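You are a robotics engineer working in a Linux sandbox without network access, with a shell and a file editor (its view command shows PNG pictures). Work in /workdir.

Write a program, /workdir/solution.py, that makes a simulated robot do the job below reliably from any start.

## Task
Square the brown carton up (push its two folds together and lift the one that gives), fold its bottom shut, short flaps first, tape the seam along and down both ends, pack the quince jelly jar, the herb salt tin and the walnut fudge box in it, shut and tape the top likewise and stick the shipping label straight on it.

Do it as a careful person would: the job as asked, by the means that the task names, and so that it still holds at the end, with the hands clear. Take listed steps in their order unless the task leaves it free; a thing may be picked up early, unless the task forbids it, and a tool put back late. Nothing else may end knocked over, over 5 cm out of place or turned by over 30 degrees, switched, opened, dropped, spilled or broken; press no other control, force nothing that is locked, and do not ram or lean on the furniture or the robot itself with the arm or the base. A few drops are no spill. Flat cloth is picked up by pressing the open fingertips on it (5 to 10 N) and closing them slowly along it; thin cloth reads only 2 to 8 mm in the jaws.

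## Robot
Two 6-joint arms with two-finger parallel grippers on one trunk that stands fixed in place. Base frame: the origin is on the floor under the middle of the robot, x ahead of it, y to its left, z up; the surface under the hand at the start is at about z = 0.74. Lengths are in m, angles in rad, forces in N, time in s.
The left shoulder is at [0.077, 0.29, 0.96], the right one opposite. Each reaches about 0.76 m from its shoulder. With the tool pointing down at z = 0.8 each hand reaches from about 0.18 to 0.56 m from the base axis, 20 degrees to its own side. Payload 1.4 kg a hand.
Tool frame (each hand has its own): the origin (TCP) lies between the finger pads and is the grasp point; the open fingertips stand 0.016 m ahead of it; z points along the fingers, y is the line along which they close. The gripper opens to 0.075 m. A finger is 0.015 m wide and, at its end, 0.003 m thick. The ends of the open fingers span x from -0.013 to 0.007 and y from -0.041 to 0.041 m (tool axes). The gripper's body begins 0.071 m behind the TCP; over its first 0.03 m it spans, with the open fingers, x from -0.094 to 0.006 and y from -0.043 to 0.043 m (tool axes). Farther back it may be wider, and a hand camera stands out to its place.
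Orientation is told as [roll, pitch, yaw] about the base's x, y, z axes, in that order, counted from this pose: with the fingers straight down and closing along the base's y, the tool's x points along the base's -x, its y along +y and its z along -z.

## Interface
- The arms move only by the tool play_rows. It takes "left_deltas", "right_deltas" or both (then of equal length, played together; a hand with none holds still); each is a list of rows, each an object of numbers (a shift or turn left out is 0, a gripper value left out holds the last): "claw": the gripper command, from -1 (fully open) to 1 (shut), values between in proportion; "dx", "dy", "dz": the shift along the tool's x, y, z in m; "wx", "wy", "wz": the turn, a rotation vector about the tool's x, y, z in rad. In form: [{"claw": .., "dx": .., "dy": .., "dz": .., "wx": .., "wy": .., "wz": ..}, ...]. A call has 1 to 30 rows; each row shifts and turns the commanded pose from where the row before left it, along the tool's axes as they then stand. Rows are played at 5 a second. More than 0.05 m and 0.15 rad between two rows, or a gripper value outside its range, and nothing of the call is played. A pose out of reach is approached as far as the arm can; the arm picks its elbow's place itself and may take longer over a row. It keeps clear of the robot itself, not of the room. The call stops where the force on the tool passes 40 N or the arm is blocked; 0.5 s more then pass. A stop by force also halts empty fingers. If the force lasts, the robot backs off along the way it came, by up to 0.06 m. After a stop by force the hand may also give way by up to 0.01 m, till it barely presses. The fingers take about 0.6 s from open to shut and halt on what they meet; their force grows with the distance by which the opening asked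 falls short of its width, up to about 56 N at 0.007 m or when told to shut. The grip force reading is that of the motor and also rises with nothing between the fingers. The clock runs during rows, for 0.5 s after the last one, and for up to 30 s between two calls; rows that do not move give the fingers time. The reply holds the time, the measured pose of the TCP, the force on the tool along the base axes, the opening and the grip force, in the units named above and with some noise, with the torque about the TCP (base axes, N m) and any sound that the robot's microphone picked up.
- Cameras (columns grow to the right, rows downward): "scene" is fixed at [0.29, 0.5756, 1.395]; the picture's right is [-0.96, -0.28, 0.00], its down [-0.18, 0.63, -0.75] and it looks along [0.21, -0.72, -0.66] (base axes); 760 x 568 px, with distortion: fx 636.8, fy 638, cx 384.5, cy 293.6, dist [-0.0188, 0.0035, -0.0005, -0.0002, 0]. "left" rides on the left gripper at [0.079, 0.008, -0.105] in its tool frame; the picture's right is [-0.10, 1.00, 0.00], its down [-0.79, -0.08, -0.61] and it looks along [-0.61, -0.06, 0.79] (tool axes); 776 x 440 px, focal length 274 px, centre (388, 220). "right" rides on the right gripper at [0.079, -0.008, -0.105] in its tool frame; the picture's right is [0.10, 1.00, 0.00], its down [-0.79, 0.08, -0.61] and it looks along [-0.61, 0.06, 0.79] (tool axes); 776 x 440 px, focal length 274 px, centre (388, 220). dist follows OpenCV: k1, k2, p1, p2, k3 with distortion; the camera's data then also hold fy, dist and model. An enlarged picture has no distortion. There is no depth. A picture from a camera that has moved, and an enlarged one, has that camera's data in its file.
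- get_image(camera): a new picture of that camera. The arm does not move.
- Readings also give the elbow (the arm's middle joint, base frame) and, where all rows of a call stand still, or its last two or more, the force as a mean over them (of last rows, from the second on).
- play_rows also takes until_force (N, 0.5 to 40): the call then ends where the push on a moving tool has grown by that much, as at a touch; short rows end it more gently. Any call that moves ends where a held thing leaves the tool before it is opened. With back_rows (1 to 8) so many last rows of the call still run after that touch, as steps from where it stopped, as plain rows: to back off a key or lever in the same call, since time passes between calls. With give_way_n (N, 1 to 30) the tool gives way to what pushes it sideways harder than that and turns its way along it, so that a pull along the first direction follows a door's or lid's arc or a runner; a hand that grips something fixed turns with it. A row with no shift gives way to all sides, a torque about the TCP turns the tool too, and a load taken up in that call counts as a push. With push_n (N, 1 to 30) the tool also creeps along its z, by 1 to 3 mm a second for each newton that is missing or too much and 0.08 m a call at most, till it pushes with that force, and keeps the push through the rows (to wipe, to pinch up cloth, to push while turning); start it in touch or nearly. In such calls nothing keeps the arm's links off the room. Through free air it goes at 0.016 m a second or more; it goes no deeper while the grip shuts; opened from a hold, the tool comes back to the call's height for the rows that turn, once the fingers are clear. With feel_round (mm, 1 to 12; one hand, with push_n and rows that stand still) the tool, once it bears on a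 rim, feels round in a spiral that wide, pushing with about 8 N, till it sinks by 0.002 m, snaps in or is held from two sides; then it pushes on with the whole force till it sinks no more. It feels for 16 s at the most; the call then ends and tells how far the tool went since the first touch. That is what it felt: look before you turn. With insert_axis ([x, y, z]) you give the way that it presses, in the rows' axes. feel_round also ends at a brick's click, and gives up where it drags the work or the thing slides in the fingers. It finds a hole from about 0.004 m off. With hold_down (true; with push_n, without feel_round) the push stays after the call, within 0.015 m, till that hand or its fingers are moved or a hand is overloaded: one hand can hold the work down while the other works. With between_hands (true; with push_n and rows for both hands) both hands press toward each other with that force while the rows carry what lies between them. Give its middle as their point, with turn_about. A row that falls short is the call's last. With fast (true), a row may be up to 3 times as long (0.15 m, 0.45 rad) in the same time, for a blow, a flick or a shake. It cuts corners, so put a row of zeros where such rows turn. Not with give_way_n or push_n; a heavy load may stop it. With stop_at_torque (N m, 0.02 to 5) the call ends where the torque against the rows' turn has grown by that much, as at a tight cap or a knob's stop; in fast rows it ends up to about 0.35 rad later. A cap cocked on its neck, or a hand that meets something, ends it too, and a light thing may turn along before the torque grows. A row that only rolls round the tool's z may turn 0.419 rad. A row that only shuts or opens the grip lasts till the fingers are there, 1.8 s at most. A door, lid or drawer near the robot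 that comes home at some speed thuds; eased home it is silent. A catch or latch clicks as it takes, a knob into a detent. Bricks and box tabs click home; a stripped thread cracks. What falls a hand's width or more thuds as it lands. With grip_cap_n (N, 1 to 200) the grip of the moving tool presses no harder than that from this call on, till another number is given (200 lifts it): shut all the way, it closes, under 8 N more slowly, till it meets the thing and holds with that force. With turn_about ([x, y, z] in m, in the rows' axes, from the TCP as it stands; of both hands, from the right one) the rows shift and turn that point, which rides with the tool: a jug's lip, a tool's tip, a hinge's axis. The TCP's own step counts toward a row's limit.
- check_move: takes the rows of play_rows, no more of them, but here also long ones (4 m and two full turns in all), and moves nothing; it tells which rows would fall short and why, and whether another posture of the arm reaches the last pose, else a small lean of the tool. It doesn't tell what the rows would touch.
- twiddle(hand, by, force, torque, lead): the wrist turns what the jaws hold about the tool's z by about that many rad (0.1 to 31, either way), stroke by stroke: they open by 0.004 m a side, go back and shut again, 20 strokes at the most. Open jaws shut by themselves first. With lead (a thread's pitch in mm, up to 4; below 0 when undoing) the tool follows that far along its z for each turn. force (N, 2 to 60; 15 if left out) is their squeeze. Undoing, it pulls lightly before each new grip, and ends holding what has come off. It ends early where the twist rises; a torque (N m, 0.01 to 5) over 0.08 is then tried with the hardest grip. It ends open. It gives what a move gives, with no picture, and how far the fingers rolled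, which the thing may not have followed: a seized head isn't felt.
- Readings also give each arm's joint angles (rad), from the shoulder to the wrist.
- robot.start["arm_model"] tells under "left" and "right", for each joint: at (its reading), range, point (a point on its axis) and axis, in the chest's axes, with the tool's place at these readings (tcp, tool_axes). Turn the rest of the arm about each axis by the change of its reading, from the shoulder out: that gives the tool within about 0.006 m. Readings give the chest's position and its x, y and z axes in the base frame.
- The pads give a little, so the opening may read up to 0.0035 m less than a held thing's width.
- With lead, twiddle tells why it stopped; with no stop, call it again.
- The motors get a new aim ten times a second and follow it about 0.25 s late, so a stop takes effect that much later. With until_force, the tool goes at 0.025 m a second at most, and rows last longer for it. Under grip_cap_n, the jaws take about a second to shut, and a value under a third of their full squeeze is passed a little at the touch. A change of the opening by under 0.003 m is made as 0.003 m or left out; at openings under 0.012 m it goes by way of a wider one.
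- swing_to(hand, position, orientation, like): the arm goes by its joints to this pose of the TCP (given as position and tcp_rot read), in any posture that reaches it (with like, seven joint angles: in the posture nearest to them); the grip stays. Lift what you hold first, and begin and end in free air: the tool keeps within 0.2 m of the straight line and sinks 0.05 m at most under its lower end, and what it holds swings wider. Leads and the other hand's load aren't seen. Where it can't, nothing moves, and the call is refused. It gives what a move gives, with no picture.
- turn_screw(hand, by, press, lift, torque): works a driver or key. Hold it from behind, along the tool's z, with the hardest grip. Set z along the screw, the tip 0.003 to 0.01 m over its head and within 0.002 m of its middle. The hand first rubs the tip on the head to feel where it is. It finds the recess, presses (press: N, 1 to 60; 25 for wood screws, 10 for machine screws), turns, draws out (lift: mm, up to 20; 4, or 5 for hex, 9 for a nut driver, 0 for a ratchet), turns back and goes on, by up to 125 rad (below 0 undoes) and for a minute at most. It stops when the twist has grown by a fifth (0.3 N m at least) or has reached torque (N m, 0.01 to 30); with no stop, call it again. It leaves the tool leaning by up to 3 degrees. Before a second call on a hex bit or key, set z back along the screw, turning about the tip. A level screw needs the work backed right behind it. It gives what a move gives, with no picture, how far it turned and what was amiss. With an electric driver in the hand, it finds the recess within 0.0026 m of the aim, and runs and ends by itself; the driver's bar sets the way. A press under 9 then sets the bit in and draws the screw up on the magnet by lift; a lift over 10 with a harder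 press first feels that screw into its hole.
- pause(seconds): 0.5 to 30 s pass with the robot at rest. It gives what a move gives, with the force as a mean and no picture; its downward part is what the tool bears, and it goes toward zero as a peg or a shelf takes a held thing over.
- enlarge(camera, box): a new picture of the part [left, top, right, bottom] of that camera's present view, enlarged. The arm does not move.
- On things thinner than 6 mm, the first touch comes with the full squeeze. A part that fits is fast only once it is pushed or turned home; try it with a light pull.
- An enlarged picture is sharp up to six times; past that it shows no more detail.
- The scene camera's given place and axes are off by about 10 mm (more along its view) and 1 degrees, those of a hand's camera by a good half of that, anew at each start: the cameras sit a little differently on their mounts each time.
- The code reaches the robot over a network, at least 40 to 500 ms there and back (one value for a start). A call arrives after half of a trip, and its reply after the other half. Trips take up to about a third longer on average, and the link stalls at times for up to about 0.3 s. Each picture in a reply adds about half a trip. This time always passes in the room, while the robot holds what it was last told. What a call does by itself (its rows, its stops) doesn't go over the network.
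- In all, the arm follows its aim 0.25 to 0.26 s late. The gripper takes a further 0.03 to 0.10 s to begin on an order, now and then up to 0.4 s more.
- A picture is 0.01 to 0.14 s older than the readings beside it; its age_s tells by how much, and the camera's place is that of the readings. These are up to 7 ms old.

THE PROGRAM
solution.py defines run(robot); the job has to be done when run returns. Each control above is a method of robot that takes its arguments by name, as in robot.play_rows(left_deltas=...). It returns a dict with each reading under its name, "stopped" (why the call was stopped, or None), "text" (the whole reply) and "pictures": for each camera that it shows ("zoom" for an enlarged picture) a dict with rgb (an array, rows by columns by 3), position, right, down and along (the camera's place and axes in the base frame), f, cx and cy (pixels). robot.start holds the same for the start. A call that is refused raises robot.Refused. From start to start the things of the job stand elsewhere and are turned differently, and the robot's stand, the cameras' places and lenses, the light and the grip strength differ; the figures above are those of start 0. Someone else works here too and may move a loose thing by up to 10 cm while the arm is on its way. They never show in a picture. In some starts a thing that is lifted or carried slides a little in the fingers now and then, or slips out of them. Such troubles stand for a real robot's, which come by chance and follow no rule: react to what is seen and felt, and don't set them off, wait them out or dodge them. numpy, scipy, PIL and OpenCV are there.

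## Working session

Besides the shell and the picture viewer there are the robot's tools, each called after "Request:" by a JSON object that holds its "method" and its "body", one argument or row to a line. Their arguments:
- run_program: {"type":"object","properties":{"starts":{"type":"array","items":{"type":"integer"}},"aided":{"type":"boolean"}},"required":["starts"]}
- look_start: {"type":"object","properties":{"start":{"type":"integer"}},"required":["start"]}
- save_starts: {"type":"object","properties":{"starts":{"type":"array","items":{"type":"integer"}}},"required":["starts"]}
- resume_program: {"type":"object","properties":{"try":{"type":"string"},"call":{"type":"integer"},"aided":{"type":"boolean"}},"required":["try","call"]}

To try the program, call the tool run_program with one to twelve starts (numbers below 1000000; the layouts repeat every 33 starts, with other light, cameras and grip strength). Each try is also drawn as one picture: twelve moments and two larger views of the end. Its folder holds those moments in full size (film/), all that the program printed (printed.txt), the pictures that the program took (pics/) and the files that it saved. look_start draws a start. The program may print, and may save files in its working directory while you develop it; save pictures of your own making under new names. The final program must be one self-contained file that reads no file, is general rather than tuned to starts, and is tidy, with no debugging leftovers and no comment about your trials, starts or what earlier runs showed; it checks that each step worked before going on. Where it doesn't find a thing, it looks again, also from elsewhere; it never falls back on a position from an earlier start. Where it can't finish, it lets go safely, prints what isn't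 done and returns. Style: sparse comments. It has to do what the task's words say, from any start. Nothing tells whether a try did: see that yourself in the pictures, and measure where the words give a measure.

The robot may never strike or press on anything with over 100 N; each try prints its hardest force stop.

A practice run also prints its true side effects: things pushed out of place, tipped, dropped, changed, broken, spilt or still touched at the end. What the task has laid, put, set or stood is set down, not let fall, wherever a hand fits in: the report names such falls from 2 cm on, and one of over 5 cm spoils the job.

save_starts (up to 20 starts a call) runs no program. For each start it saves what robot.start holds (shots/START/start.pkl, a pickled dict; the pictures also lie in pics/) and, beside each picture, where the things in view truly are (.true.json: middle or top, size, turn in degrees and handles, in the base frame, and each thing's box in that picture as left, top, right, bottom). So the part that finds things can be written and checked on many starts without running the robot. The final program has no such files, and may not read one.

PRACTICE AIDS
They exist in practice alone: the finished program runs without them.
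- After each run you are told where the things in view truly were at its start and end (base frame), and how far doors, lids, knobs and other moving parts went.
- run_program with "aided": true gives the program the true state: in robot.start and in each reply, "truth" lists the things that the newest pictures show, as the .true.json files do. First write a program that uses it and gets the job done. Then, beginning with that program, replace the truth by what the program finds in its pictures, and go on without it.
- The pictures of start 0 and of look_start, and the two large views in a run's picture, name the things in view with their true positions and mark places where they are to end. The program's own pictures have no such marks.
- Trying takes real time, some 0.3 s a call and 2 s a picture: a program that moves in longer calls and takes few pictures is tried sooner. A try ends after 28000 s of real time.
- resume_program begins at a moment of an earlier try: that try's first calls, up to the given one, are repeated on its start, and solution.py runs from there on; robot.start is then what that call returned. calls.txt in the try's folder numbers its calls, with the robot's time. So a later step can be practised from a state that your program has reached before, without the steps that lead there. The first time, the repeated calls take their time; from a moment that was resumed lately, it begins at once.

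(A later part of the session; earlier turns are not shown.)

```bash
cd /workdir; cat src/m_job.py; cat src/i_shut.py
```

```text
# ---------------------------------------------------------------- the job

VISITS = (('right', [.3, .8, -.8]), ('left', [.3, -.8, -.7]), ('right', [.6, .2, -1]))


class Job(Rig):
    """The arms, and what is known of the things on the table."""

    def __init__(self, robot):
        super().__init__(robot)
        self.places, self.carton, self.outcomes, self.views = {}, None, (), []
        self.table = self.width = self.home = self.label = None
        self.movable = {'carton', 'gun', *GOODS}

    def survey(self):
        views, angles, scenes = look_around(self)
        flat = calibrate(self, views, angles)
        self.believe(Carton(planar(*flat), FLAT))
        parts = flat_carton(flat)
        for name, middle in (('gun', (.42, -.48)), *((name, (.47, .1)) for name in (*GOODS, 'label'))):
            x = find(views[::2], name, middle, 0.28)[0]
            x = fit(views, appearance(name), x, (.01, .01, .1), (.005, .003))[0]
            self.note(name, planar(*x))
            parts += appearance(name)(x)
        self.scene_fix = align_scene(scenes, parts, self.carton.middle())
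        self.table, self.width, self.things['others'] = map_table(views, self.things, self.carton.middle()[:2])

    def on_table(self, P):
        """How far the points lie inside the table's edges."""
        x, y, _ = np.moveaxis(apply(inv(self.table), P), -1, 0)
        return np.minimum(x, np.minimum(y, self.width - y))

    def room(self, P, without=()):
        """How far the points lie from all things."""
        return np.min([distance(solid, P) for name, solid in self.solids(None, without).items() if name != 'table'], 0)

    def believe(self, carton):
        self.carton, self.things['carton'] = carton, carton.solids()

    def note(self, name, T):
        if name == 'label':
            T = T @ pose(rz(np.pi * (T[0, 0] < 0)))
            self.things['sheet'] = {'': box(T, [-.06, -.042, .055], [.06, .042, .088])}
        self.places[name], self.things[name] = T, solids_of(name, T)

    def glance(self, around):
        """Views of the points from the scene camera, and from each hand that happens to have them in sight."""
        views = [self.view('scene', around)]
        for hand, arm in self.arms.items():
            Y = apply(inv(arm.now() @ arm.mount @ arm.lens), around)
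            if (np.abs(Y[:, :2]) < Y[:, 2:] * [1.3, .75]).all(1).mean() > 0.3:
                views.append(self.view(hand))
        return views

    def visit(self, hand, target, direction, distance):
        """A view of the target from a free hand, which then goes back; none if it cannot get there."""
        back = self[hand].aim
        if self[hand].push.any() or len(self[hand].load):
            return []
        try:
            self.travel(**{hand: view_pose(self, hand, target, direction, distance)})
        except Failed:
            return []
        view = self.view(hand)
        self.travel(**{hand: back})
        return [view]

    def see(self, name, hand, closely=False):
        """Finds a loose thing again, first where it was, then all round, from other sides and tipped over."""
        def search(look, radius):
            found, share = find(views, look, x[:2], radius)
            taken = any(distance(self.things[other][''], [*found[:2], TABLE + .02]) < 0.01
                        for other in GOODS if other != name and other in self.things and other in self.places)
            return found, share * (not taken), look

        look = 'lying ' + name if lies(self.places[name]) else name
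        T = self.places[name] @ inv(LYING.get(look, np.eye(4)))
        x, middle = np.r_[T[:2, 3], heading(T[:3, 0])], T[:3, 3] + EZ * 0.04
        views = self.visit(hand, middle, [.4, 0, -1], 0.22) if closely else [self.view(hand)]
        found, share = fit(views, appearance(look), x, (.02, .02, .2 if SYMMETRY[look] else 1e-6))[:2]
        for radius, side in ((.12, None), (.15, 0), (.25, .5), (.25, -.5)):
            if share > 0.5:
                break
            views += [self.view('scene', middle + shell([-radius] * 3, [radius] * 3, 1))] if side is None else \
                self.visit(hand, middle, [.4, side, -1], 0.36)
            looks = [look] if side is None else [look for look in (name, 'lying ' + name) if look in SYMMETRY]
            found, share, look = max((search(look, radius) for look in looks), key=lambda result: result[1])
        need(share > 0.35, f'the {name} is not to be seen')
        yaw = x[2] + (wrap(found[2] - x[2], SYMMETRY[look]) if SYMMETRY[look] else 0)
        self.note(name, planar(*found[:2], yaw) @ LYING.get(look, np.eye(4)))
        return self.places[name]

    def see_carton(self, *guesses):
        """Finds the carton in one of the guessed states; looks from other sides as long as it is in doubt."""
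        P, middle = guesses[0].points(), guesses[0].middle()
        self.views = views = self.glance(middle + (P - middle) * 1.7)
        visits = iter(VISITS)
        while True:
            fits = [fit_carton(views, c, 0) for c in guesses]
            if len(fits) > 1 or fits[0][1] < 0.58:
                fits += [fit_carton(views, c, 0.13) for c in guesses]
            carton, share, error = max(fits, key=lambda found: found[1])
            self.debug_fit(views, guesses, 0, carton, share, error)
            if share > 0.42:
                self.believe(carton)
            if share > 0.53 and error < 0.0035:
                break
            target = carton.middle() if share > 0.42 else middle
            more = next(filter(None, (self.visit(hand, target, direction, 0.36) for hand, direction in visits)), None)
            if not more:
                break
            views += more
        need(share > 0.42, 'the carton is not to be seen as it should stand')
        return carton

    def expect(self, *outcomes):
        """Notes how the carton may come out of what the hands are about to do."""
        self.outcomes = outcomes

    def review(self):
        """Looks how the carton has come out."""
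        self.believe(self.outcomes[0])
        self.see_carton(*self.outcomes)

    def confirm(self, within=0.008):
        """Makes sure that the carton is still where the hands were sent."""
        before = self.carton.frame
        need((np.array(gap(self.see_carton(self.carton).frame, before)) < [within, 0.08]).all(), 'the carton has moved')
        return self.carton


def let_be(rig):
    """Sets down what is held, lets go of the carton and draws the hands back."""
    rig.things['carton'] = {(k, name): solid for k, c in enumerate([rig.carton, *rig.outcomes])
                            for name, solid in c.solids().items()}
    dropped = {arm.held[0]: hand for hand, arm in rig.arms.items() if arm.lost_load()}
    for name, hand in dropped.items():
        G = rig[hand].now() @ inv(rig[hand].held[1])
        rig.note(name, planar(*G[:2, 3], heading(G[:3, 0])))
        rig[hand].carry()
    for hand in sorted(HANDS, key=lambda hand: rig[hand].held is not None):
        arm = rig[hand]
        with suppress(Failed):
            rig.press(**{hand: 0 * EZ})
            if not arm.held:
                let_go(rig, hand, min(OPEN, arm.width + 0.025 * (arm.jaws < 0.001 < arm.width)))
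            rig.move(**{hand: raised(arm.aim, .05) if arm.held else raised(arm.aim, .01) @ shift(-EZ * .05)}, step=.02)
        with suppress(Failed):
            if arm.held:
                put_down(rig, hand, rig.places[arm.held[0]])
            rig.travel(**{hand: REST[hand]})
    for name, hand in dropped.items():
        with suppress(Failed):
            rig.see(name, hand, closely=True)
    if any(arm.lost_load() for arm in rig.arms.values()):
        let_be(rig)


def persist(rig, action, done=None, tries=5):
    """Repeats an action till its aim is seen to be reached, or it runs through; a hitch means a fresh start."""
    reason = 'it does not come out as it should'
    for _ in range(tries):
        if done and done(rig.carton):
            return
        try:
            rig.expect()
            action(rig)
            if not done:
                return
        except Failed as hitch:
            reason = str(hitch)
            rig.debug('HITCH ' + reason)
            print(f'Starting afresh, since {reason}.')
            let_be(rig)
            rig.see_carton(rig.carton, *rig.outcomes)
    need(done and done(rig.carton), reason)


def lay_flat_open(rig):
    flat = flat_goal(rig)
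    sliding = sum(gap(flat, rig.carton.frame)) > 0.001
    make_room(rig, flat, sliding)
    if sliding:
        slide_flat(rig, flat)
    open_up(rig)


def square(rig):
    def on_end(c):
        return abs(c.frame[2, 1]) > 0.7

    def next_step(rig):
        c = rig.carton
        if on_end(c) and at_spot(c, SPOT[False], 0.045, 30):
            square_up(rig)
        elif on_end(c):
            shift_carton(rig, SPOT[False])
        elif c.angle > rad(33):
            stand_up(rig)
            rig.mark('stood')
        else:
            lay_flat_open(rig)
            rig.mark('half')

    persist(rig, next_step, lambda c: on_end(c) and rad(85) < c.angle < rad(99), 16)


def straighten(rig, spot, *leeway):
    """Brings the carton to a spot, or as near to it as it will go."""
    with suppress(Failed):
        persist(rig, lambda rig: shift_carton(rig, spot), lambda c: at_spot(c, spot, *leeway), 3)


def in_place(action):
    """The action, done after the carton has been brought back to its spot, if it has strayed and is still open."""
    def prepared(rig):
        place = SPOT[rig.carton.upright()], 0.022, 7
        if bend_of(rig.carton, FRONT) < 70 and not at_spot(rig.carton, *place):
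            straighten(rig, *place)
            rig.travel(**REST)
        action(rig)
    return prepared


def shut(rig):
    def fold(rig):
        straighten(rig, *([SPOT[True]] if upright else [SQUARED, 0.022, 9]))
        if not fold_short_flaps(rig) and upright:
            splay(rig, FRONT)
            splay(rig, BACK)

    upright = rig.carton.upright()
    persist(rig, fold, lambda c: min(bend_of(c, flap) for flap in SHORTS) > 60)
    rig.mark('short%d' % upright)
    straighten(rig, SPOT[upright])
    persist(rig, in_place(bend_front_flap))
    persist(rig, in_place(bend_back_flap))


def seal(rig):
    try:
        persist(rig, in_place(tape))
    except Failed:
        if not (min(bend_of(rig.carton, flap) for flap in (FRONT, BACK)) > 85 and taped(rig)):
            raise


def pack(rig):
    straighten(rig, SPOT[True])
    for name in STOWAGE:
        persist(rig, lambda rig: stow(rig, name), lambda c: name not in rig.places)


def label(rig):
    persist(rig, stick_label)
    check_label(rig)


def finish(rig):
    persist(rig, return_gun, lambda c: (np.array(gap(rig.places['gun'], rig.home)) < [0.03, 0.3]).all())
    rig.travel(**REST)


STEPS = [('look round', lambda rig: rig.survey()),
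         ('lay the tape gun ready', lambda rig: persist(rig, stage_gun)),
         ('square the carton up', square),
         ('fold the bottom shut', shut),
         ('tape the bottom', seal),
         ('turn the carton over', lambda rig: persist(rig, turn_over, lambda c: turned_over(rig))),
         ('pack the goods', pack),
         ('fold the top shut', shut),
         ('tape the top', seal),
         ('stick the label on', label),
         ('put the tape gun back', finish)]


def run(robot):
    rig = Job(robot)
    for k, (_, step) in enumerate(STEPS):
        try:
            step(rig)
        except Exception as trouble:
            left = [name for name, _ in STEPS[k:]]
            with suppress(Exception):
                let_be(rig)
                finish(rig)
                left.pop()
            print(f'Stopped, since {trouble}. Not done: {", ".join(left) or "nothing"}.')
            return
    print('The carton is packed, taped and labelled.')
# ---------------------------------------------------------------- shutting an end

SPRING = 0.62  # the part of its bend that a crease keeps


def fold_short_flaps(rig):
    """Each hand bends a short flap in with the pad of a finger, both at once so that the carton stays put.

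    Tells whether the flaps gave.
    """
    c, flaps, width = rig.carton, dict(zip(HANDS, SHORTS)), 0.04
    most = {'left': 124 if c.upright() else 140, 'right': 140}  # the left flap must not be bent onto the tin
    slant, tilt, side = grid(range(-48, 49, 8), range(0, 61, 6), (-1, 1))
    R = rx(-rad(tilt)) @ slanted(slant, side)
    pads = np.c_[0 * side + 0.003, -side * width / 2, 0 * side + 0.014]
    options = pose(R) @ shift(-pads)
    points, cost = beyond_tips(width), abs(slant) * .003 + abs(tilt - 15) * .006
    creases = {hand: c.flap(*flaps[hand], 0) @ shift(EX * SIDE[hand] * 0.01) for hand in HANDS}
    F = {hand: pose(axes(creases[other_of(hand)][:3, 3] - T[:3, 3], T[:3, 0]), T[:3, 3])
         for hand, T in creases.items()}

    def spot(hand, part, out=0.0, up=0.0):
        return F[hand] @ shift(rx(rad(most[hand]) * part) @ [0, 0.055 + up, -CARD / 2 - out])

    def bent(part):
        return c.but(flaps={flaps[hand]: rad(most[hand]) * part for hand in HANDS})

    H, halfway = {}, {'halfway': box(c.lid(), [-.01, -.2, 0], [0, .2, .3])}
    for turn, hand in enumerate(HANDS * 2):
        other = other_of(hand)
        stages = [(spot(hand, *way), {**rig.solids(carton=bent(way[0]).solids([flaps[hand]])),
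                                      **(rig[other].solids(spot(other, *way) @ H[other], width) if H else halfway)})
                  for way in ((0, .025, .03), (0,), (.3,), (.6,), (.92,))]
        k, merit = rig[hand].best_of(options, stages, points, cost, .015)
        need(merit > 0.1 or turn < 2, f'the {hand} hand finds no way to fold a short flap')
        H[hand], rig[hand].point = options[k], pads[k]

    def follow(parts, force, step, *off):
        pushes = {hand: F[hand][:3, :3] @ rx(rad(most[hand]) * parts[-1]) @ EZ * force for hand in HANDS}
        rig.move(**{hand: [spot(hand, part, *off) @ H[hand] for part in parts] for hand in HANDS}, step=step,
                 pushes=pushes)

    def reached(hand):
        return heading(apply(inv(F[hand]) @ rig[hand].now(), rig[hand].point)[1:])

    rig.travel(**{hand: spot(hand, 0, .025, .03) @ H[hand] for hand in HANDS}, jaws=dict.fromkeys(HANDS, width))
    rig.confirm()
    rig.expect(c, bent(0.35))
    follow([0], 0, .015, .008)
    rig.settle(*HANDS)
    follow([.06], 2.5, .012)
    follow(np.linspace(.06, .22, 5), 3.3, .012)
    follow(np.linspace(.22, .4, 4), 3.3, .012)
    rig.debug(f'gave {np.degrees([*map(reached, HANDS)]).round()}')
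    gave = min(map(reached, HANDS)) > rad(20)
    if gave:
        follow(np.linspace(.4, .7, 5), 3.3, .012)
        follow(np.linspace(.7, 1, 5), 3.3, .012)
        rig.call('pause', seconds=4)
        rig.debug('bent')
    rig.expect(c.but(flaps={flaps[hand]: SPRING * reached(hand) for hand in HANDS}))
    follow(np.linspace(1, .47, 8) if gave else [.2, -.05], 0, .02)
    rig.move(**{hand: rig[hand].aim @ shift(-EZ * .03) for hand in HANDS})
    for arm in rig.arms.values():
        arm.point = TIP
    rig.review()
    return gave


def bend_of(c, flap):
    return max(0, np.degrees(c.flaps.get(flap, 0)))


def pinch_end(rig, flap, others):
    """The left hand takes a long flap by its near end. Returns the hold."""
    c, way = rig.carton, 1 if flap == FRONT else -1
    holds, slant, _ = pinches(way * np.arange(48, 97, 8), -way * np.array([.08, .07]), 0.018)
    solids = {**rig.solids(carton=c.solids([flap, *SHORTS])), **others}
    stages = [(c.flap(*flap, rad(angle)), solids, -EZ * 2) for angle in (bend_of(c, flap), 40, 76)]
    H = holds[rig['left'].select('bend a long flap', holds, stages, hand_points(0.01), abs(abs(slant) - 80) * .002)]
    rig.travel(left=c.flap(*flap) @ H @ shift(-EZ * 0.045), jaws={'left': 0.04})
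    A = rig.confirm().flap(*flap) @ H
    rig.expect(c.but(flaps={flap: rad(45), **dict.fromkeys(SHORTS, rad(87))}))
    rig.move(left=[A @ shift(-EZ * 0.03), A], step=0.015)
    rig.settle('left')
    rig.grip('left', [.02, .01, 0], 4)
    pinched(rig, 'left')
    return H


def bend(rig, flap, H, first, last, down):
    poses = [rig.carton.flap(*flap, rad(angle)) @ H for angle in np.linspace(first, last, 8)]
    rig.move(left=poses, step=0.012, pushes={'left': -EZ * down})
    need(gap(rig['left'].now(), poses[-1])[0] < 0.03, 'a long flap does not bend')


def let_spring(rig, flap, H):
    bend(rig, flap, H, 80, 48, 0)
    rig.grip('left', 0.025, 3)
    rig.move(left=rig['left'].aim @ shift(-EZ * 0.05), step=0.02)
    rig.review()
    need(bend_of(rig.carton, flap) > 33, 'a long flap springs back open')


def bend_front_flap(rig):
    """Bends the first long flap till it stays half shut, while the right hand holds the short ones down."""
    c = rig.carton
    lid = c.lid()
    tilt, aside = grid(range(8, 29, 2), np.arange(.012, .041, .004))
    holds = pose(rx(-rad(tilt)) @ axes(-EZ, EY), np.c_[0 * tilt, aside, 0 * tilt - 0.011]) @ shift(-TIP)
    back = 7 + np.clip(np.degrees(c.flaps.get(BACK, 0)), -4, 0)
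    stages = [(lid @ shift([0, .01, .06]), rig.solids(carton=c.folded(0, back, 80).solids())),
              *((lid, rig.solids(carton=c.folded(angle, back).solids(SHORTS))) for angle in (0, 20, 40, 60, 75))]
    hold = lid @ holds[rig['right'].select('hold the short flaps', holds, stages, hand_points(OPEN))]
    H = pinch_end(rig, FRONT, rig['right'].solids(hold, OPEN, -EZ * 4))
    rig.travel(right=raised(hold, 0.035) @ shift(-EZ * 0.03), jaws={'right': OPEN})
    rig.settle('right')
    rig.move(right=[raised(hold, 0.03), hold], step=0.015, pushes={'right': -EZ * 4})
    rig.press(2, right=-EZ * 4)
    rig.debug('held')
    need(rig['right'].now()[2, 3] < hold[2, 3] + 0.016, 'the short flaps do not go down')
    bend(rig, FRONT, H, bend_of(c, FRONT), 80, 2)
    rig.debug('rolled')
    rig.move(right=raised(hold, 0.02) @ shift(-EZ * 0.045), pushes={'right': 0 * EZ})
    rig.believe(c.folded(80, 0, 90))
    rig.travel(right=REST['right'])
    let_spring(rig, FRONT, H)


def bend_back_flap(rig):
    H = pinch_end(rig, BACK, {})
    rig.press(left=-EZ * 4)
    bend(rig, BACK, H, bend_of(rig.carton, BACK), 80, 4)
    rig.call('pause', seconds=4)
    rig.debug('rolled')
    let_spring(rig, BACK, H)


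def hold_shut(rig, others):
    """The left hand presses both long flaps down with its open fingertips, and stays clear of the other solids."""
    shut, point = rig.carton.folded(90, 90, 90), np.array([.005, 0, .016])
    lid = shut.lid()
    tilt, along = grid(range(30, 76, 5), (.04, .06, .08))
    holds = pose(ry(rad(tilt)) @ axes(-EZ, EX), along[:, None] * EX) @ shift(-point)
    around = rig.solids(carton=shut.solids([FRONT, BACK, *SHORTS]))
    stages = [(raised(lid, 0.07), rig.solids()), *((lid, {**around, **solids}, -EZ * 17) for solids in others),
              (raised(lid, 0.025), grown(others[-1], 0.01))]
    cost = tilt * .004 + along * 2
    H = lid @ holds[rig['left'].select('hold the flaps down', holds, stages, hand_points(.03), cost, .02)]
    rig['left'].point = point
    rig.things['carton'] = shut.folded(40, 40).solids()
    rig.travel(left=raised(H, 0.08), jaws={'left': OPEN})
    rig.confirm()
    rig.expect(shut, shut.folded(48, 48, 87))
    rig.move(left=raised(H, 0.05))
    rig.settle('left')
    angles, radius = rad(np.r_[np.linspace(40, 90, 14), 90, 90]), 0.058
    widths = np.minimum(OPEN, SHORT + CARD - 2 * radius * np.sin(angles) + CARD * np.cos(angles))
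    pushes = -EZ * np.interp(np.arange(16), [-1, 3, 8, 15], [0, 5, 8, 11])[:, None]
    rig.play({'left': [raised(H, radius * np.cos(angle)) for angle in angles]}, {'left': widths}, {'left': pushes})
    rig.debug('pressed')
    need(rig['left'].now()[2, 3] < H[2, 3] + 0.012, 'the long flaps do not go down')
    rig.believe(shut)
    return rig.confirm(0.025)
```

```bash
cd /workdir; sed -n 160,232p runs/104_start235/log.txt | cut -c1-260; cat tmp/t69.py; ls runs/104_start235 | head -50
```

```text
[535 863s] hold_shut? [ 486 -200  795] yaw=133 up=-1.00 wall=91.1 bb=90 fb=90 lb=90 rb=90 | err=[ 1.5 -1.  -0.3] rot=[ 0.  -0.  -0.1] wall+0.3  slr:0.70/1.6 
[537 870s] pick_up gun at [ 353 -699] moved [ 0 -1] err [-0.7 -1.5] 0.6 tilt 0 1
  hold 544 [-2  0 -5] [-3.4  0.6  0.3] 0.87 w 21.8 21.8 roller [3 0 1]
  hold 548 [-5  0 -5] [-7.5 -0.7  1.3] 0.87 w 21.8 21.8 roller [ 7  0 -3]
MARK ready1 call 549
   550 [-135.  -48.   84.    0.    0.] at [-133    4  -51] w 21.8 F [-4. -2. -3.] 
   551 [-120.5  -48.    84.     1.5    0. ] at [-120   -1  -47] w 21.8 F [-8. -2. -3.] 
   552 [-120.5  -48.    84.     5.5    0.5] at [-124   -1  -46] w 21.8 F [-9. -2. -4.] 
   553 [-120.5  -35.    84.     5.5    0.8] at [-124   -2  -30] w 21.8 F [-5.  0. -8.] 
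   554 [-120.5  -24.    84.     5.5    0.7] at [-124   -2  -21] w 21.8 F [-6.  1. -8.] 
   555 [-120.5  -14.    84.     5.5    0.5] at [-124   -2  -11] w 21.8 F [-6.  0. -7.] 
   556 [-120.5  -14.    84.     1.5    0.5] at [-119   -2   -9] w 21.8 F [-1. -0. -8.] 
   557 [-118.5    6.    84.     1.5    0.3] at [-106    1    8] w 21.8 F [ 1.  1. -6.] 
   558 [-110.     9.    83.     1.5   -0.5] at [-90   0  10] w 21.8 F [-5. -2. -1.] 
   559 [-110.     8.4   82.     2.7   -5. ] at [-83  -2  12] w 21.8 F [-5. -3.  4.] 
   560 [-110.     9.    82.     1.    -0.5] at [-85   0   9] w 21.8 F [-1. -1. -3.] 
   561 [-97.  13.  80.   1.   0.] at [-85   0  12] w 21.8 F [-6. -2. -2.] 
   562 [-97.   12.   80.    0.5  -6. ] at [-87   1  12] w 21.8 F [-3. -2.  4.] 
   563 [-70.   12.   74.    0.5  -6. ] at [-70   2  11] w 21.8 F [-4. -2.  2.] 
   569 [ 0.  12.  56.   0.5 -6. ] at [ 4 -3 11] w 21.8 F [-2. -3.  4.] 
   570 [50.  12.  48.   0.5 -6. ] at [49 -3 13] w 21.8 F [-0. -0.  4.] 
   571 [98.  12.  43.   0.5 -6. ] at [93  0 13] w 21.8 F [-2.  3.  2.] 
   572 [100.   12.   42.    0.5  -2. ] at [98  1 10] w 21.8 F [-1.  1.  1.] 
   573 [110.    8.4  42.    0.   -1.5] at [110  -2   8] w 21.8 F [-1.  3. -2.] 
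   574 [110.    8.4  42.   -1.8  -5. ] at [118   6 -11] w 21.8 F [ 1.  0. -2.] 
   575 [111.   9.  41.   0.  -1.] at [119   1  -3] w 21.8 F [ 0.  0. -2.] 
   576 [121.5   3.   39.    0.   -0.3] at [125  -1  -1] w 21.8 F [-0.  0. -1.] 
   577 [120.5 -13.   35.   -1.   -0.3] at [120   3 -16] w 21.8 F [ 1. -0. -1.] 
   578 [120.5 -13.   35.   -5.5  -0.6] at [103  12  -2] w 21.8 F [ 3. -0. -3.] 
   579 [120.5 -23.   31.   -5.5  -0.8] at [ 92  29 -13] w 21.8 F [ 1. -1. -2.] 
   580 [120.5 -33.   30.   -5.5  -0.8] at [ 92  28 -22] w 21.8 F [ 2. -1. -1.] 
   581 [120.5 -43.   30.   -5.5  -0.8] at [ 91  29 -31] w 21.8 F [ 1. -1. -1.] 
   582 [120.5 -46.   38.   -4.5  -0.3] at [ 92  21 -33] w 21.8 F [ 2. -3. -6.] 
   583 [120.5 -46.   44.   -4.5  -0.3] at [ 93  17 -34] w 21.8 F [ 2.  0. -7.] 
   584 [120.5 -46.   50.   -4.5  -0.3] at [ 94  15 -37] w 21.8 F [ 2.  1. -7.] 
   585 [120.5 -46.   56.   -4.5  -0.3] at [ 94   2 -29] w 21.8 F [ 5.  1. -5.] 
   586 [120.5 -46.   62.   -4.5  -0.3] at [ 85   3 -27] w 21.8 F [ 3.  1. -6.] 
   587 [120.5 -46.   68.   -4.5  -0.3] at [ 87  -6 -23] w 21.8 F [ 3.  0. -6.] 
   588 [120.5 -46.   68.    0.    0. ] at [114  -3 -35] w 21.8 F [-1. -0. -5.] 
   589 [145.5 -46.   68.    0.    0. ] at [148   0 -43] w 21.8 F [-1. -3. -4.] 
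[590 946s] (cut) [ 514 -233  795] yaw=131 up=-1.00 wall=91.2 bb=53 fb=53 lb=88 rb=88 l:[111 -76 -40] e=[  7 -18 -40] r:[192   8 -36] e=[3 0 3]
[593 950s] (lifted) [ 514 -233  795] yaw=131 up=-1.00 wall=91.2 bb=53 fb=53 lb=88 rb=88 l:[119 -69  22] e=[ 3  2 -6] r:[191   9 -36] e=[2 1 3]
[595 955s] (left gone) [ 514 -233  795] yaw=131 up=-1.00 wall=91.2 bb=53 fb=53 lb=88 rb=88 l:[ 560 -107  264] e=[-1  0 -1] r:[192  10 -37] e=[2 2 2]
[602 970s] put_down gun at [ 358 -705] moved [ 5 -5] err [-0.3 -0.8] 0.9 tilt 0 1
[604 970s] taped [ 514 -233  795] yaw=131 up=-1.00 wall=91.2 bb=53 fb=53 lb=88 rb=88 | err=[ 0.4 -0.1 -0.3] rot=[-0.   0.  -0.1] wall+0.5 fb+37 bb+37 sl:0.69/2.4 
  tape slrrr 0.14285714285714285
[615 997s] HITCH the tape does not run all the way
[616 997s] (HITCH the tape does not run all the way) [ 515 -233  795] yaw=130 up=-1.00 wall=91.2 bb=53 fb=53 lb=88 rb=88 l:[ 563 -105  261] e=[ 1  0 -4] r:[-237  486  -35] e=[-3  2  0]
Starting afresh, since the tape does not run all the way.
[627 1014s] persist [ 515 -233  795] yaw=130 up=-1.00 wall=91.2 bb=53 fb=53 lb=88 rb=88 | err=[ 1.3 -0.7 -0.2] rot=[-0.  -0.   0.1] wall+0.0  slr:0.68/1.7 
[632 1022s] lead? [ 517 -231  795] yaw=129 up=-1.00 wall=91.2 bb=53 fb=51 lb=88 rb=88 | err=[-0.2 -0.3 -0.3] rot=[-0.   0.   0.2] wall-0.2  slr:0.84/1.9 
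[633 1025s] HITCH a hand is held up
[634 1025s] (HITCH a hand is held up) [ 530 -224  795] yaw=126 up=-1.00 wall=91.2 bb=57 fb=58 lb=88 rb=88 l:[569 -40 266] e=[-1  0  0] r:[ 67 -20  67] e=[-9 -2 41]
Starting afresh, since a hand is held up.
[645 1041s] persist [ 520 -221  795] yaw=130 up=-1.00 wall=91.2 bb=51 fb=53 lb=88 rb=88 | err=[ 1.  -0.8 -0.3] rot=[ 0.   0.  -0.1] wall+0.0  slr:0.64/1.6 
[650 1049s] lead? [ 523 -218  795] yaw=127 up=-1.00 wall=91.2 bb=51 fb=51 lb=88 rb=88 | err=[ 0.2 -0.8 -0.2] rot=[0. 0. 0.] wall-0.2  slr:0.83/1.9 
[651 1052s] HITCH a hand is held up
[652 1052s] (HITCH a hand is held up) [ 533 -212  795] yaw=124 up=-1.00 wall=91.2 bb=55 fb=58 lb=88 rb=88 l:[562 -12 266] e=[-1  0  0] r:[ 67 -21  67] e=[-7 -3 41]
Starting afresh, since a hand is held up.
[663 1068s] persist [ 523 -208  795] yaw=128 up=-1.00 wall=91.2 bb=50 fb=53 lb=88 rb=88 | err=[ 0.9 -1.  -0.2] rot=[-0.  -0.   0.3] wall+0.1  slr:0.63/1.7 
[668 1076s] lead? [ 526 -206  795] yaw=126 up=-1.00 wall=91.2 bb=50 fb=51 lb=88 rb=88 | err=[-0.2 -0.8 -0.3] rot=[-0.  -0.   0.3] wall-0.1  slr:0.78/2.0 
[669 1079s] HITCH a hand is held up
[670 1079s] (HITCH a hand is held up) [ 528 -203  795] yaw=125 up=-1.00 wall=91.2 bb=54 fb=58 lb=88 rb=88 l:[552 -17 265] e=[0 0 0] r:[ 65 -21  66] e=[-6  7 40]
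Starting afresh, since a hand is held up.
[681 1095s] persist [ 528 -202  795] yaw=125 up=-1.00 wall=91.2 bb=50 fb=53 lb=88 rb=88 | err=[ 1.3 -1.2 -0.2] rot=[ 0.  -0.1 -0. ] wall+0.1  slr:0.59/1.7 
[686 1102s] hold_shut? [ 528 -202  795] yaw=125 up=-1.00 wall=91.2 bb=50 fb=53 lb=88 rb=88 | err=[ 0.9  0.1 -0.3] rot=[-0.  -0.  -0.2] wall-0.0  slr:0.63/1.8 
[692 1111s] (pressed) [ 528 -202  795] yaw=125 up=-1.00 wall=91.2 bb=90 fb=90 lb=90 rb=90 l:[35  2  4] e=[-3  2  4] r:[112 262 226] e=[-4 -1  1]
[695 1111s] hold_shut? [ 528 -202  795] yaw=125 up=-1.00 wall=91.2 bb=90 fb=90 lb=90 rb=90 | err=[ 1.3 -0.8 -0.2] rot=[ 0.  -0.  -0.2] wall+0.1  slr:0.64/1.9 
  low r take the gun: m=0.37 z=[ 0.34  0.06 -0.94]
[697 1118s] pick_up gun at [ 357 -705] moved [-1 -1] err [-1.3 -1.7] 1.3 tilt 0 1
  hold 704 [ 5  0 -3] [-4.4  0.6  0.7] 0.90 w 21.8 21.8 roller [4 0 0]
  hold 707 [ 0  0 -3] [-1.3 -0.8  1. ] 0.88 w 21.8 21.8 roller [ 2  0 -4]
MARK ready1 call 708
import sys,os,glob,re; os.environ['DRY']='1'; sys.path.insert(0,'/workdir/dev')
from lab import *
import __main__, lab
__main__.__dict__.update({k:v for k,v in lab.__dict__.items() if not k.startswith('__')})
out={}
for f in sorted(glob.glob('/workdir/runs/09[0-8]*/tape_*.pkl')+glob.glob('/workdir/runs/089*/tape_*.pkl')):
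    views,F,lengths,t=pickle.load(open(f,'rb'))
    out.setdefault(f.split('/')[3],[]).append('%s:%.2f'%(f.split('/')[4][5:8],tape_cover(views,F,lengths)))
for k,v in out.items(): print(k,*v)
calls.txt
film
film.png
fit_089.pkl
fit_100.pkl
fit_104.pkl
fit_131.pkl
fit_135.pkl
fit_147.pkl
fit_151.pkl
fit_164.pkl
fit_168.pkl
fit_185.pkl
fit_190.pkl
fit_202.pkl
fit_206.pkl
fit_226.pkl
fit_230.pkl
fit_245.pkl
fit_249.pkl
fit_258.pkl
fit_324.pkl
fit_333.pkl
fit_349.pkl
fit_354.pkl
fit_362.pkl
fit_383.pkl
fit_417.pkl
fit_455.pkl
fit_469.pkl
fit_486.pkl
fit_490.pkl
fit_509.pkl
fit_513.pkl
fit_525.pkl
fit_529.pkl
fit_535.pkl
fit_604.pkl
fit_627.pkl
fit_632.pkl
fit_645.pkl
fit_650.pkl
fit_663.pkl
fit_668.pkl
fit_681.pkl
fit_686.pkl
fit_695.pkl
fit_740.pkl
fit_745.pkl
fit_759.pkl
```

```bash
cd /workdir; grep -n "^def \|^[A-Z_]* = " src/h_carton.py; sed -n '/^def at_spot/,$p' src/h_carton.py
```

```text
3:SPOT = {False: (0.439, -0.176, rad(135)), True: (0.485, -0.203, rad(133))}
5:PAD = np.array([.003, -OPEN / 2, .011])
6:EDGE = EY * (CREASE['front'] + FLAP)
7:SPLAY = rad(-18)
10:def beyond_tips(width):
15:def touch_options(point, R, *turns):
20:def on_fold(angle, out=0.0, up=0.0):
28:def on_strip(y, z):
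33:def pin_options():
43:def plan_opening(rig, C):
58:def plan_slide(rig, C, D):
71:def flat_goal(rig):
95:def slide_flat(rig, D):
123:def pin_flap(rig, c, pin):
146:def open_up(rig):
188:def slanted(slant, side):
195:def pinches(slants, places, depth):
205:def pinched(rig, *hands):
209:def tilted(E, degrees):
214:def astride(F, degrees, aside):
219:def rising(c, lift, askew):
229:def before_flap(c, pitch):
233:def plan_standing(rig, c, askews=(0,)):
249:def stand_up(rig):
277:def square_up(rig, most=152):
317:def off_corner(normals):
323:def turn_over(rig):
366:def turned_over(rig):
378:def at_spot(c, spot, within=0.014, degrees=4.5):
383:def lead(rig, flaps, way):
411:def shift_carton(rig, spot):
417:def splay(rig, flap):
def at_spot(c, spot, within=0.014, degrees=4.5):
    x, y, yaw = spot
    return np.linalg.norm(c.middle()[:2] - [x, y]) < within and abs(wrap(heading(c.frame[:3, 0]) - yaw)) < rad(degrees)


def lead(rig, flaps, way):
    """A hand takes one of these upright flaps from above, and by it leads the carton through the given states."""
    c, plans = rig.carton, []
    holds, slant, place = pinches(range(-80, 81, 8), (-.07, -.04, -.02, 0, .02, .04, .07), .03)
    cost = abs(slant) * .003 + abs(place) * 3
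    for hand, flap in (('right', BACK), ('right', FRONT), ('left', FRONT), ('left', BACK)):
        if flap in flaps:
            stages = [(raised(s.flap(*flap), up), rig.solids(carton=s.solids([flap])))
                      for s, up in ((c, .045), *((s, 0) for s in (c, *way)), (way[-1], .045))]
            k, merit = rig[hand].best_of(holds, stages, hand_points(.04), cost)
            plans.append((min(merit, 0.4), hand, [s.flap(*flap) @ holds[k] for s in (c, *way)]))
    merit, hand, path = max(plans, key=lambda plan: plan[0])
    need(merit > 0.1, 'no hand finds a way to take the carton by a flap')
    rig.travel(**{other_of(hand): REST[other_of(hand)]})
    rig.travel(**{hand: raised(path[0], 0.045)}, jaws={hand: 0.05})
    rig.confirm(0.012)
    rig.expect(way[-1])
    rig.move(**{hand: path[0]}, step=0.02)
    rig.settle(hand)
    rig.grip(hand, [.03, .015, .005, 0], 5)
    pinched(rig, hand)
    rig.move(**{hand: path[1:]}, step=0.015, turn=0.07)
    rig.settle(hand)
    rig.grip(hand, 0.04, 4)
    rig.move(**{hand: raised(path[-1], 0.045)})
    rig.review()


def shift_carton(rig, spot):
    c = rig.carton
    goal = standing(*spot, c.angle, c.upright()).frame
    lead(rig, (FRONT, BACK), [c.but(raised(between(c.frame, goal, t), 0.003 * (t < 1))) for t in (.2, .8, 1)])


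def splay(rig, flap):
    """Bends a long flap outward, off the way of the short ones."""
    lead(rig, [flap], [rig.carton.but(flaps={flap: rad(angle)}) for angle in (-12, -24, -6)])
```

```bash
cd /workdir; sed -n 563,592p runs/104_start235/calls.txt | cut -c1-200; ls runs/104_start235/film; grep -n "cut)" runs/104_start*/log.txt | cut -c1-220
```

```text
563 907.7 s play_rows
564 910.3 s play_rows
565 911.6 s play_rows
566 915.1 s play_rows
567 916.8 s play_rows
568 918.3 s play_rows
569 920.3 s play_rows
570 922.0 s play_rows
571 923.6 s play_rows
572 924.7 s play_rows
573 925.7 s play_rows
574 927.0 s play_rows
575 928.2 s play_rows
576 929.3 s play_rows
577 930.5 s play_rows
578 932.0 s play_rows
579 933.2 s play_rows
580 934.5 s play_rows
581 935.7 s play_rows
582 937.0 s play_rows
583 938.2 s play_rows
584 939.5 s play_rows
585 940.8 s play_rows
586 942.0 s play_rows
587 943.3 s play_rows
588 944.5 s play_rows
589 946.0 s play_rows
590 946.1 s get_image
591 947.7 s play_rows
592 949.5 s play_rows
00_0s.png
01_147s.png
02_224s.png
03_371s.png
04_541s.png
05_669s.png
06_811s.png
07_950s.png
08_1052s.png
09_1219s.png
10_1354s.png
11_1501s.png
runs/104_start220/log.txt:114:[350 692s] (cut) [ 439 -168  866] yaw=133 up=-1.00 wall=88.3 bb=90 fb=90 lb=90 rb=90 l:[ 55 -62   6] e=[-4 -1  6] r:[146  -3 -47] e=[ 2 -1 -1]
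runs/104_start220/log.txt:213:[614 1185s] (cut) [ 483 -202  795] yaw=130 up=-1.00 wall=91.7 bb=90 fb=90 lb=90 rb=90 l:[ 56 -61  10] e=[-4  0 10] r:[146  -3 -47] e=[ 2 -2 -1]
runs/104_start230/log.txt:98:[273 464s] (cut) [ 435 -175  866] yaw=135 up=-1.00 wall=88.4 bb=90 fb=90 lb=90 rb=90 l:[ 55 -59   7] e=[-5  1  7] r:[147  -2 -48] e=[ 1  1 -2]
runs/104_start230/log.txt:199:[530 875s] (cut) [ 483 -205  795] yaw=133 up=-1.00 wall=91.4 bb=90 fb=90 lb=90 rb=90 l:[ 57 -58  11] e=[-3  2 11] r:[144  -3 -48] e=[-1  0 -2]
runs/104_start233/log.txt:104:[308 571s] (cut) [ 445 -170  866] yaw=135 up=-1.00 wall=87.4 bb=90 fb=90 lb=90 rb=90 l:[ 54 -62   7] e=[-6  0  7] r:[147  -8 -45] e=[ 0 -3 -2]
runs/104_start233/log.txt:202:[558 1007s] (cut) [ 485 -203  795] yaw=133 up=-1.00 wall=92.6 bb=90 fb=90 lb=90 rb=90 l:[ 57 -58   6] e=[-2  3  6] r:[145  -2 -46] e=[ 1 -1  0]
runs/104_start234/log.txt:98:[283 479s] (cut) [ 449 -171  866] yaw=138 up=-1.00 wall=87.9 bb=90 fb=90 rb=90 l:[ 60 -63   3] e=[-5  0  3] r:[152  -8 -47] e=[ 0 -1 -1]
runs/104_start234/log.txt:198:[571 974s] (cut) [ 486 -205  795] yaw=133 up=-1.00 wall=91.0 bb=90 fb=90 lb=90 rb=90 l:[ 60 -60   2] e=[1 1 2] r:[147  -1 -49] e=[ 2  0 -3]
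runs/104_start235/log.txt:107:[310 502s] (cut) [ 434 -178  866] yaw=134 up=-1.00 wall=88.5 bb=90 fb=90 lb=90 rb=90 l:[ 52 -58   6] e=[-6  3  6] r:[144  -7 -45] e=[ 0 -4  1]
runs/104_start235/log.txt:200:[590 946s] (cut) [ 514 -233  795] yaw=131 up=-1.00 wall=91.2 bb=53 fb=53 lb=88 rb=88 l:[111 -76 -40] e=[  7 -18 -40] r:[192   8 -36] e=[3 0 3]
runs/104_start235/log.txt:318:[847 1353s] (cut) [ 485 -200  795] yaw=135 up=-1.00 wall=91.2 bb=90 fb=90 lb=90 rb=90 l:[ 57 -57   5] e=[-3  3  6] r:[147  -5 -47] e=[ 2 -3 -1]
runs/104_start236/log.txt:115:[329 582s] (cut) [ 440 -162  867] yaw=132 up=-1.00 wall=87.5 bb=90 fb=90 lb=90 rb=90 l:[ 60 -60  12] e=[ 0  2 12] r:[148  -3 -46] e=[ 1  0 -1]
runs/104_start236/log.txt:235:[679 1200s] (cut) [ 484 -200  795] yaw=131 up=-1.00 wall=91.0 bb=90 fb=90 lb=90 rb=90 l:[ 54 -65  13] e=[-4 -3 13] r:[147  -4 -47] e=[ 2 -1 -1]
runs/104_start236/log.txt:293:[780 1372s] (cut) [ 484 -200  795] yaw=131 up=-1.00 wall=91.0 bb=90 fb=90 lb=90 rb=90 l:[ 54 -62   8] e=[-4 -1  8] r:[145  -6 -46] e=[ 0 -2 -1]
runs/104_start236/log.txt:358:[882 1543s] (cut) [ 484 -200  795] yaw=131 up=-1.00 wall=91.0 bb=90 fb=90 lb=90 rb=90 l:[ 53 -63   8] e=[-5 -2  8] r:[145  -4 -47] e=[ 1 -1 -1]
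runs/104_start238/log.txt:99:[289 498s] (cut) [ 441 -174  866] yaw=136 up=-1.00 wall=88.3 bb=90 fb=90 lb=90 rb=90 l:[ 65 -59  10] e=[ 3  1 10] r:[149  -3 -46] e=[0 1 0]
runs/104_start238/log.txt:200:[555 919s] (cut) [ 478 -202  795] yaw=132 up=-1.00 wall=91.5 bb=90 fb=90 lb=90 rb=90 l:[ 57 -62   8] e=[-3 -1  9] r:[148  -3 -47] e=[ 3 -1 -1]
runs/104_start240/log.txt:128:[383 665s] (cut) [ 433 -173  866] yaw=133 up=-1.00 wall=88.5 bb=90 fb=90 lb=90 rb=90 l:[ 52 -62   7] e=[-8 -1  7] r:[146  -5 -48] e=[ 1 -2 -2]
runs/104_start240/log.txt:229:[660 1128s] (cut) [ 481 -201  795] yaw=132 up=-1.00 wall=91.2 bb=90 fb=90 lb=90 rb=90 l:[ 51 -65   7] e=[-9 -3  8] r:[146  -4 -51] e=[ 1  1 -4]
runs/104_start241/log.txt:102:[299 460s] (cut) [ 441 -165  867] yaw=136 up=-1.00 wall=87.4 bb=90 fb=90 lb=90 rb=90 l:[ 55 -58   5] e=[-5  2  5] r:[149  -6 -42] e=[ 4 -3  4]
runs/104_start241/log.txt:200:[561 841s] (cut) [ 484 -205  795] yaw=132 up=-1.00 wall=90.9 bb=90 fb=90 lb=90 rb=90 l:[ 54 -58   4] e=[-5  2  5] r:[146  -1 -48] e=[ 1  1 -2]
runs/104_start242/log.txt:108:[315 497s] (cut) [ 451 -167  866] yaw=135 up=-1.00 wall=88.4 bb=90 fb=90 lb=90 rb=90 l:[ 53 -62   6] e=[-7  0  6] r:[146  -8 -45] e=[ 1 -5  1]
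runs/104_start242/log.txt:209:[626 967s] (cut) [ 481 -202  795] yaw=132 up=-1.00 wall=91.1 bb=53 fb=90 lb=90 rb=90 l:[ 54 -61   6] e=[-5  1  6] r:[149  -4 -45] e=[ 1  0 -2]
runs/104_start242/log.txt:270:[728 1126s] (cut) [ 481 -202  795] yaw=133 up=-1.00 wall=91.2 bb=90 fb=90 lb=90 rb=90 l:[ 54 -59   5] e=[-5  2  6] r:[146  -4 -48] e=[ 2 -3 -1]
runs/104_start243/log.txt:100:[272 506s] (cut) [ 445 -170  866] yaw=134 up=-1.00 wall=88.5 bb=90 fb=90 lb=90 rb=90 l:[ 56 -61   6] e=[-4  0  6] r:[146  -4 -47] e=[ 1  0 -1]
runs/104_start243/log.txt:200:[531 966s] (cut) [ 481 -196  795] yaw=134 up=-1.00 wall=91.6 bb=90 fb=90 lb=91 rb=90 l:[ 64 -55   9] e=[3 4 9] r:[142   3 -48] e=[-3  2 -2]
runs/104_start244/log.txt:105:[288 454s] (cut) [ 441 -182  866] yaw=135 up=-1.00 wall=88.5 bb=90 fb=90 lb=90 rb=90 l:[ 67 -57   9] e=[3 2 9] r:[151  -3 -47] e=[ 0  0 -1]
runs/104_start244/log.txt:206:[543 850s] (cut) [ 483 -204  795] yaw=132 up=-1.00 wall=91.5 bb=90 fb=90 lb=90 rb=90 l:[ 57 -61   9] e=[-3 -1 10] r:[146  -3 -45] e=[ 1 -1  1]
```

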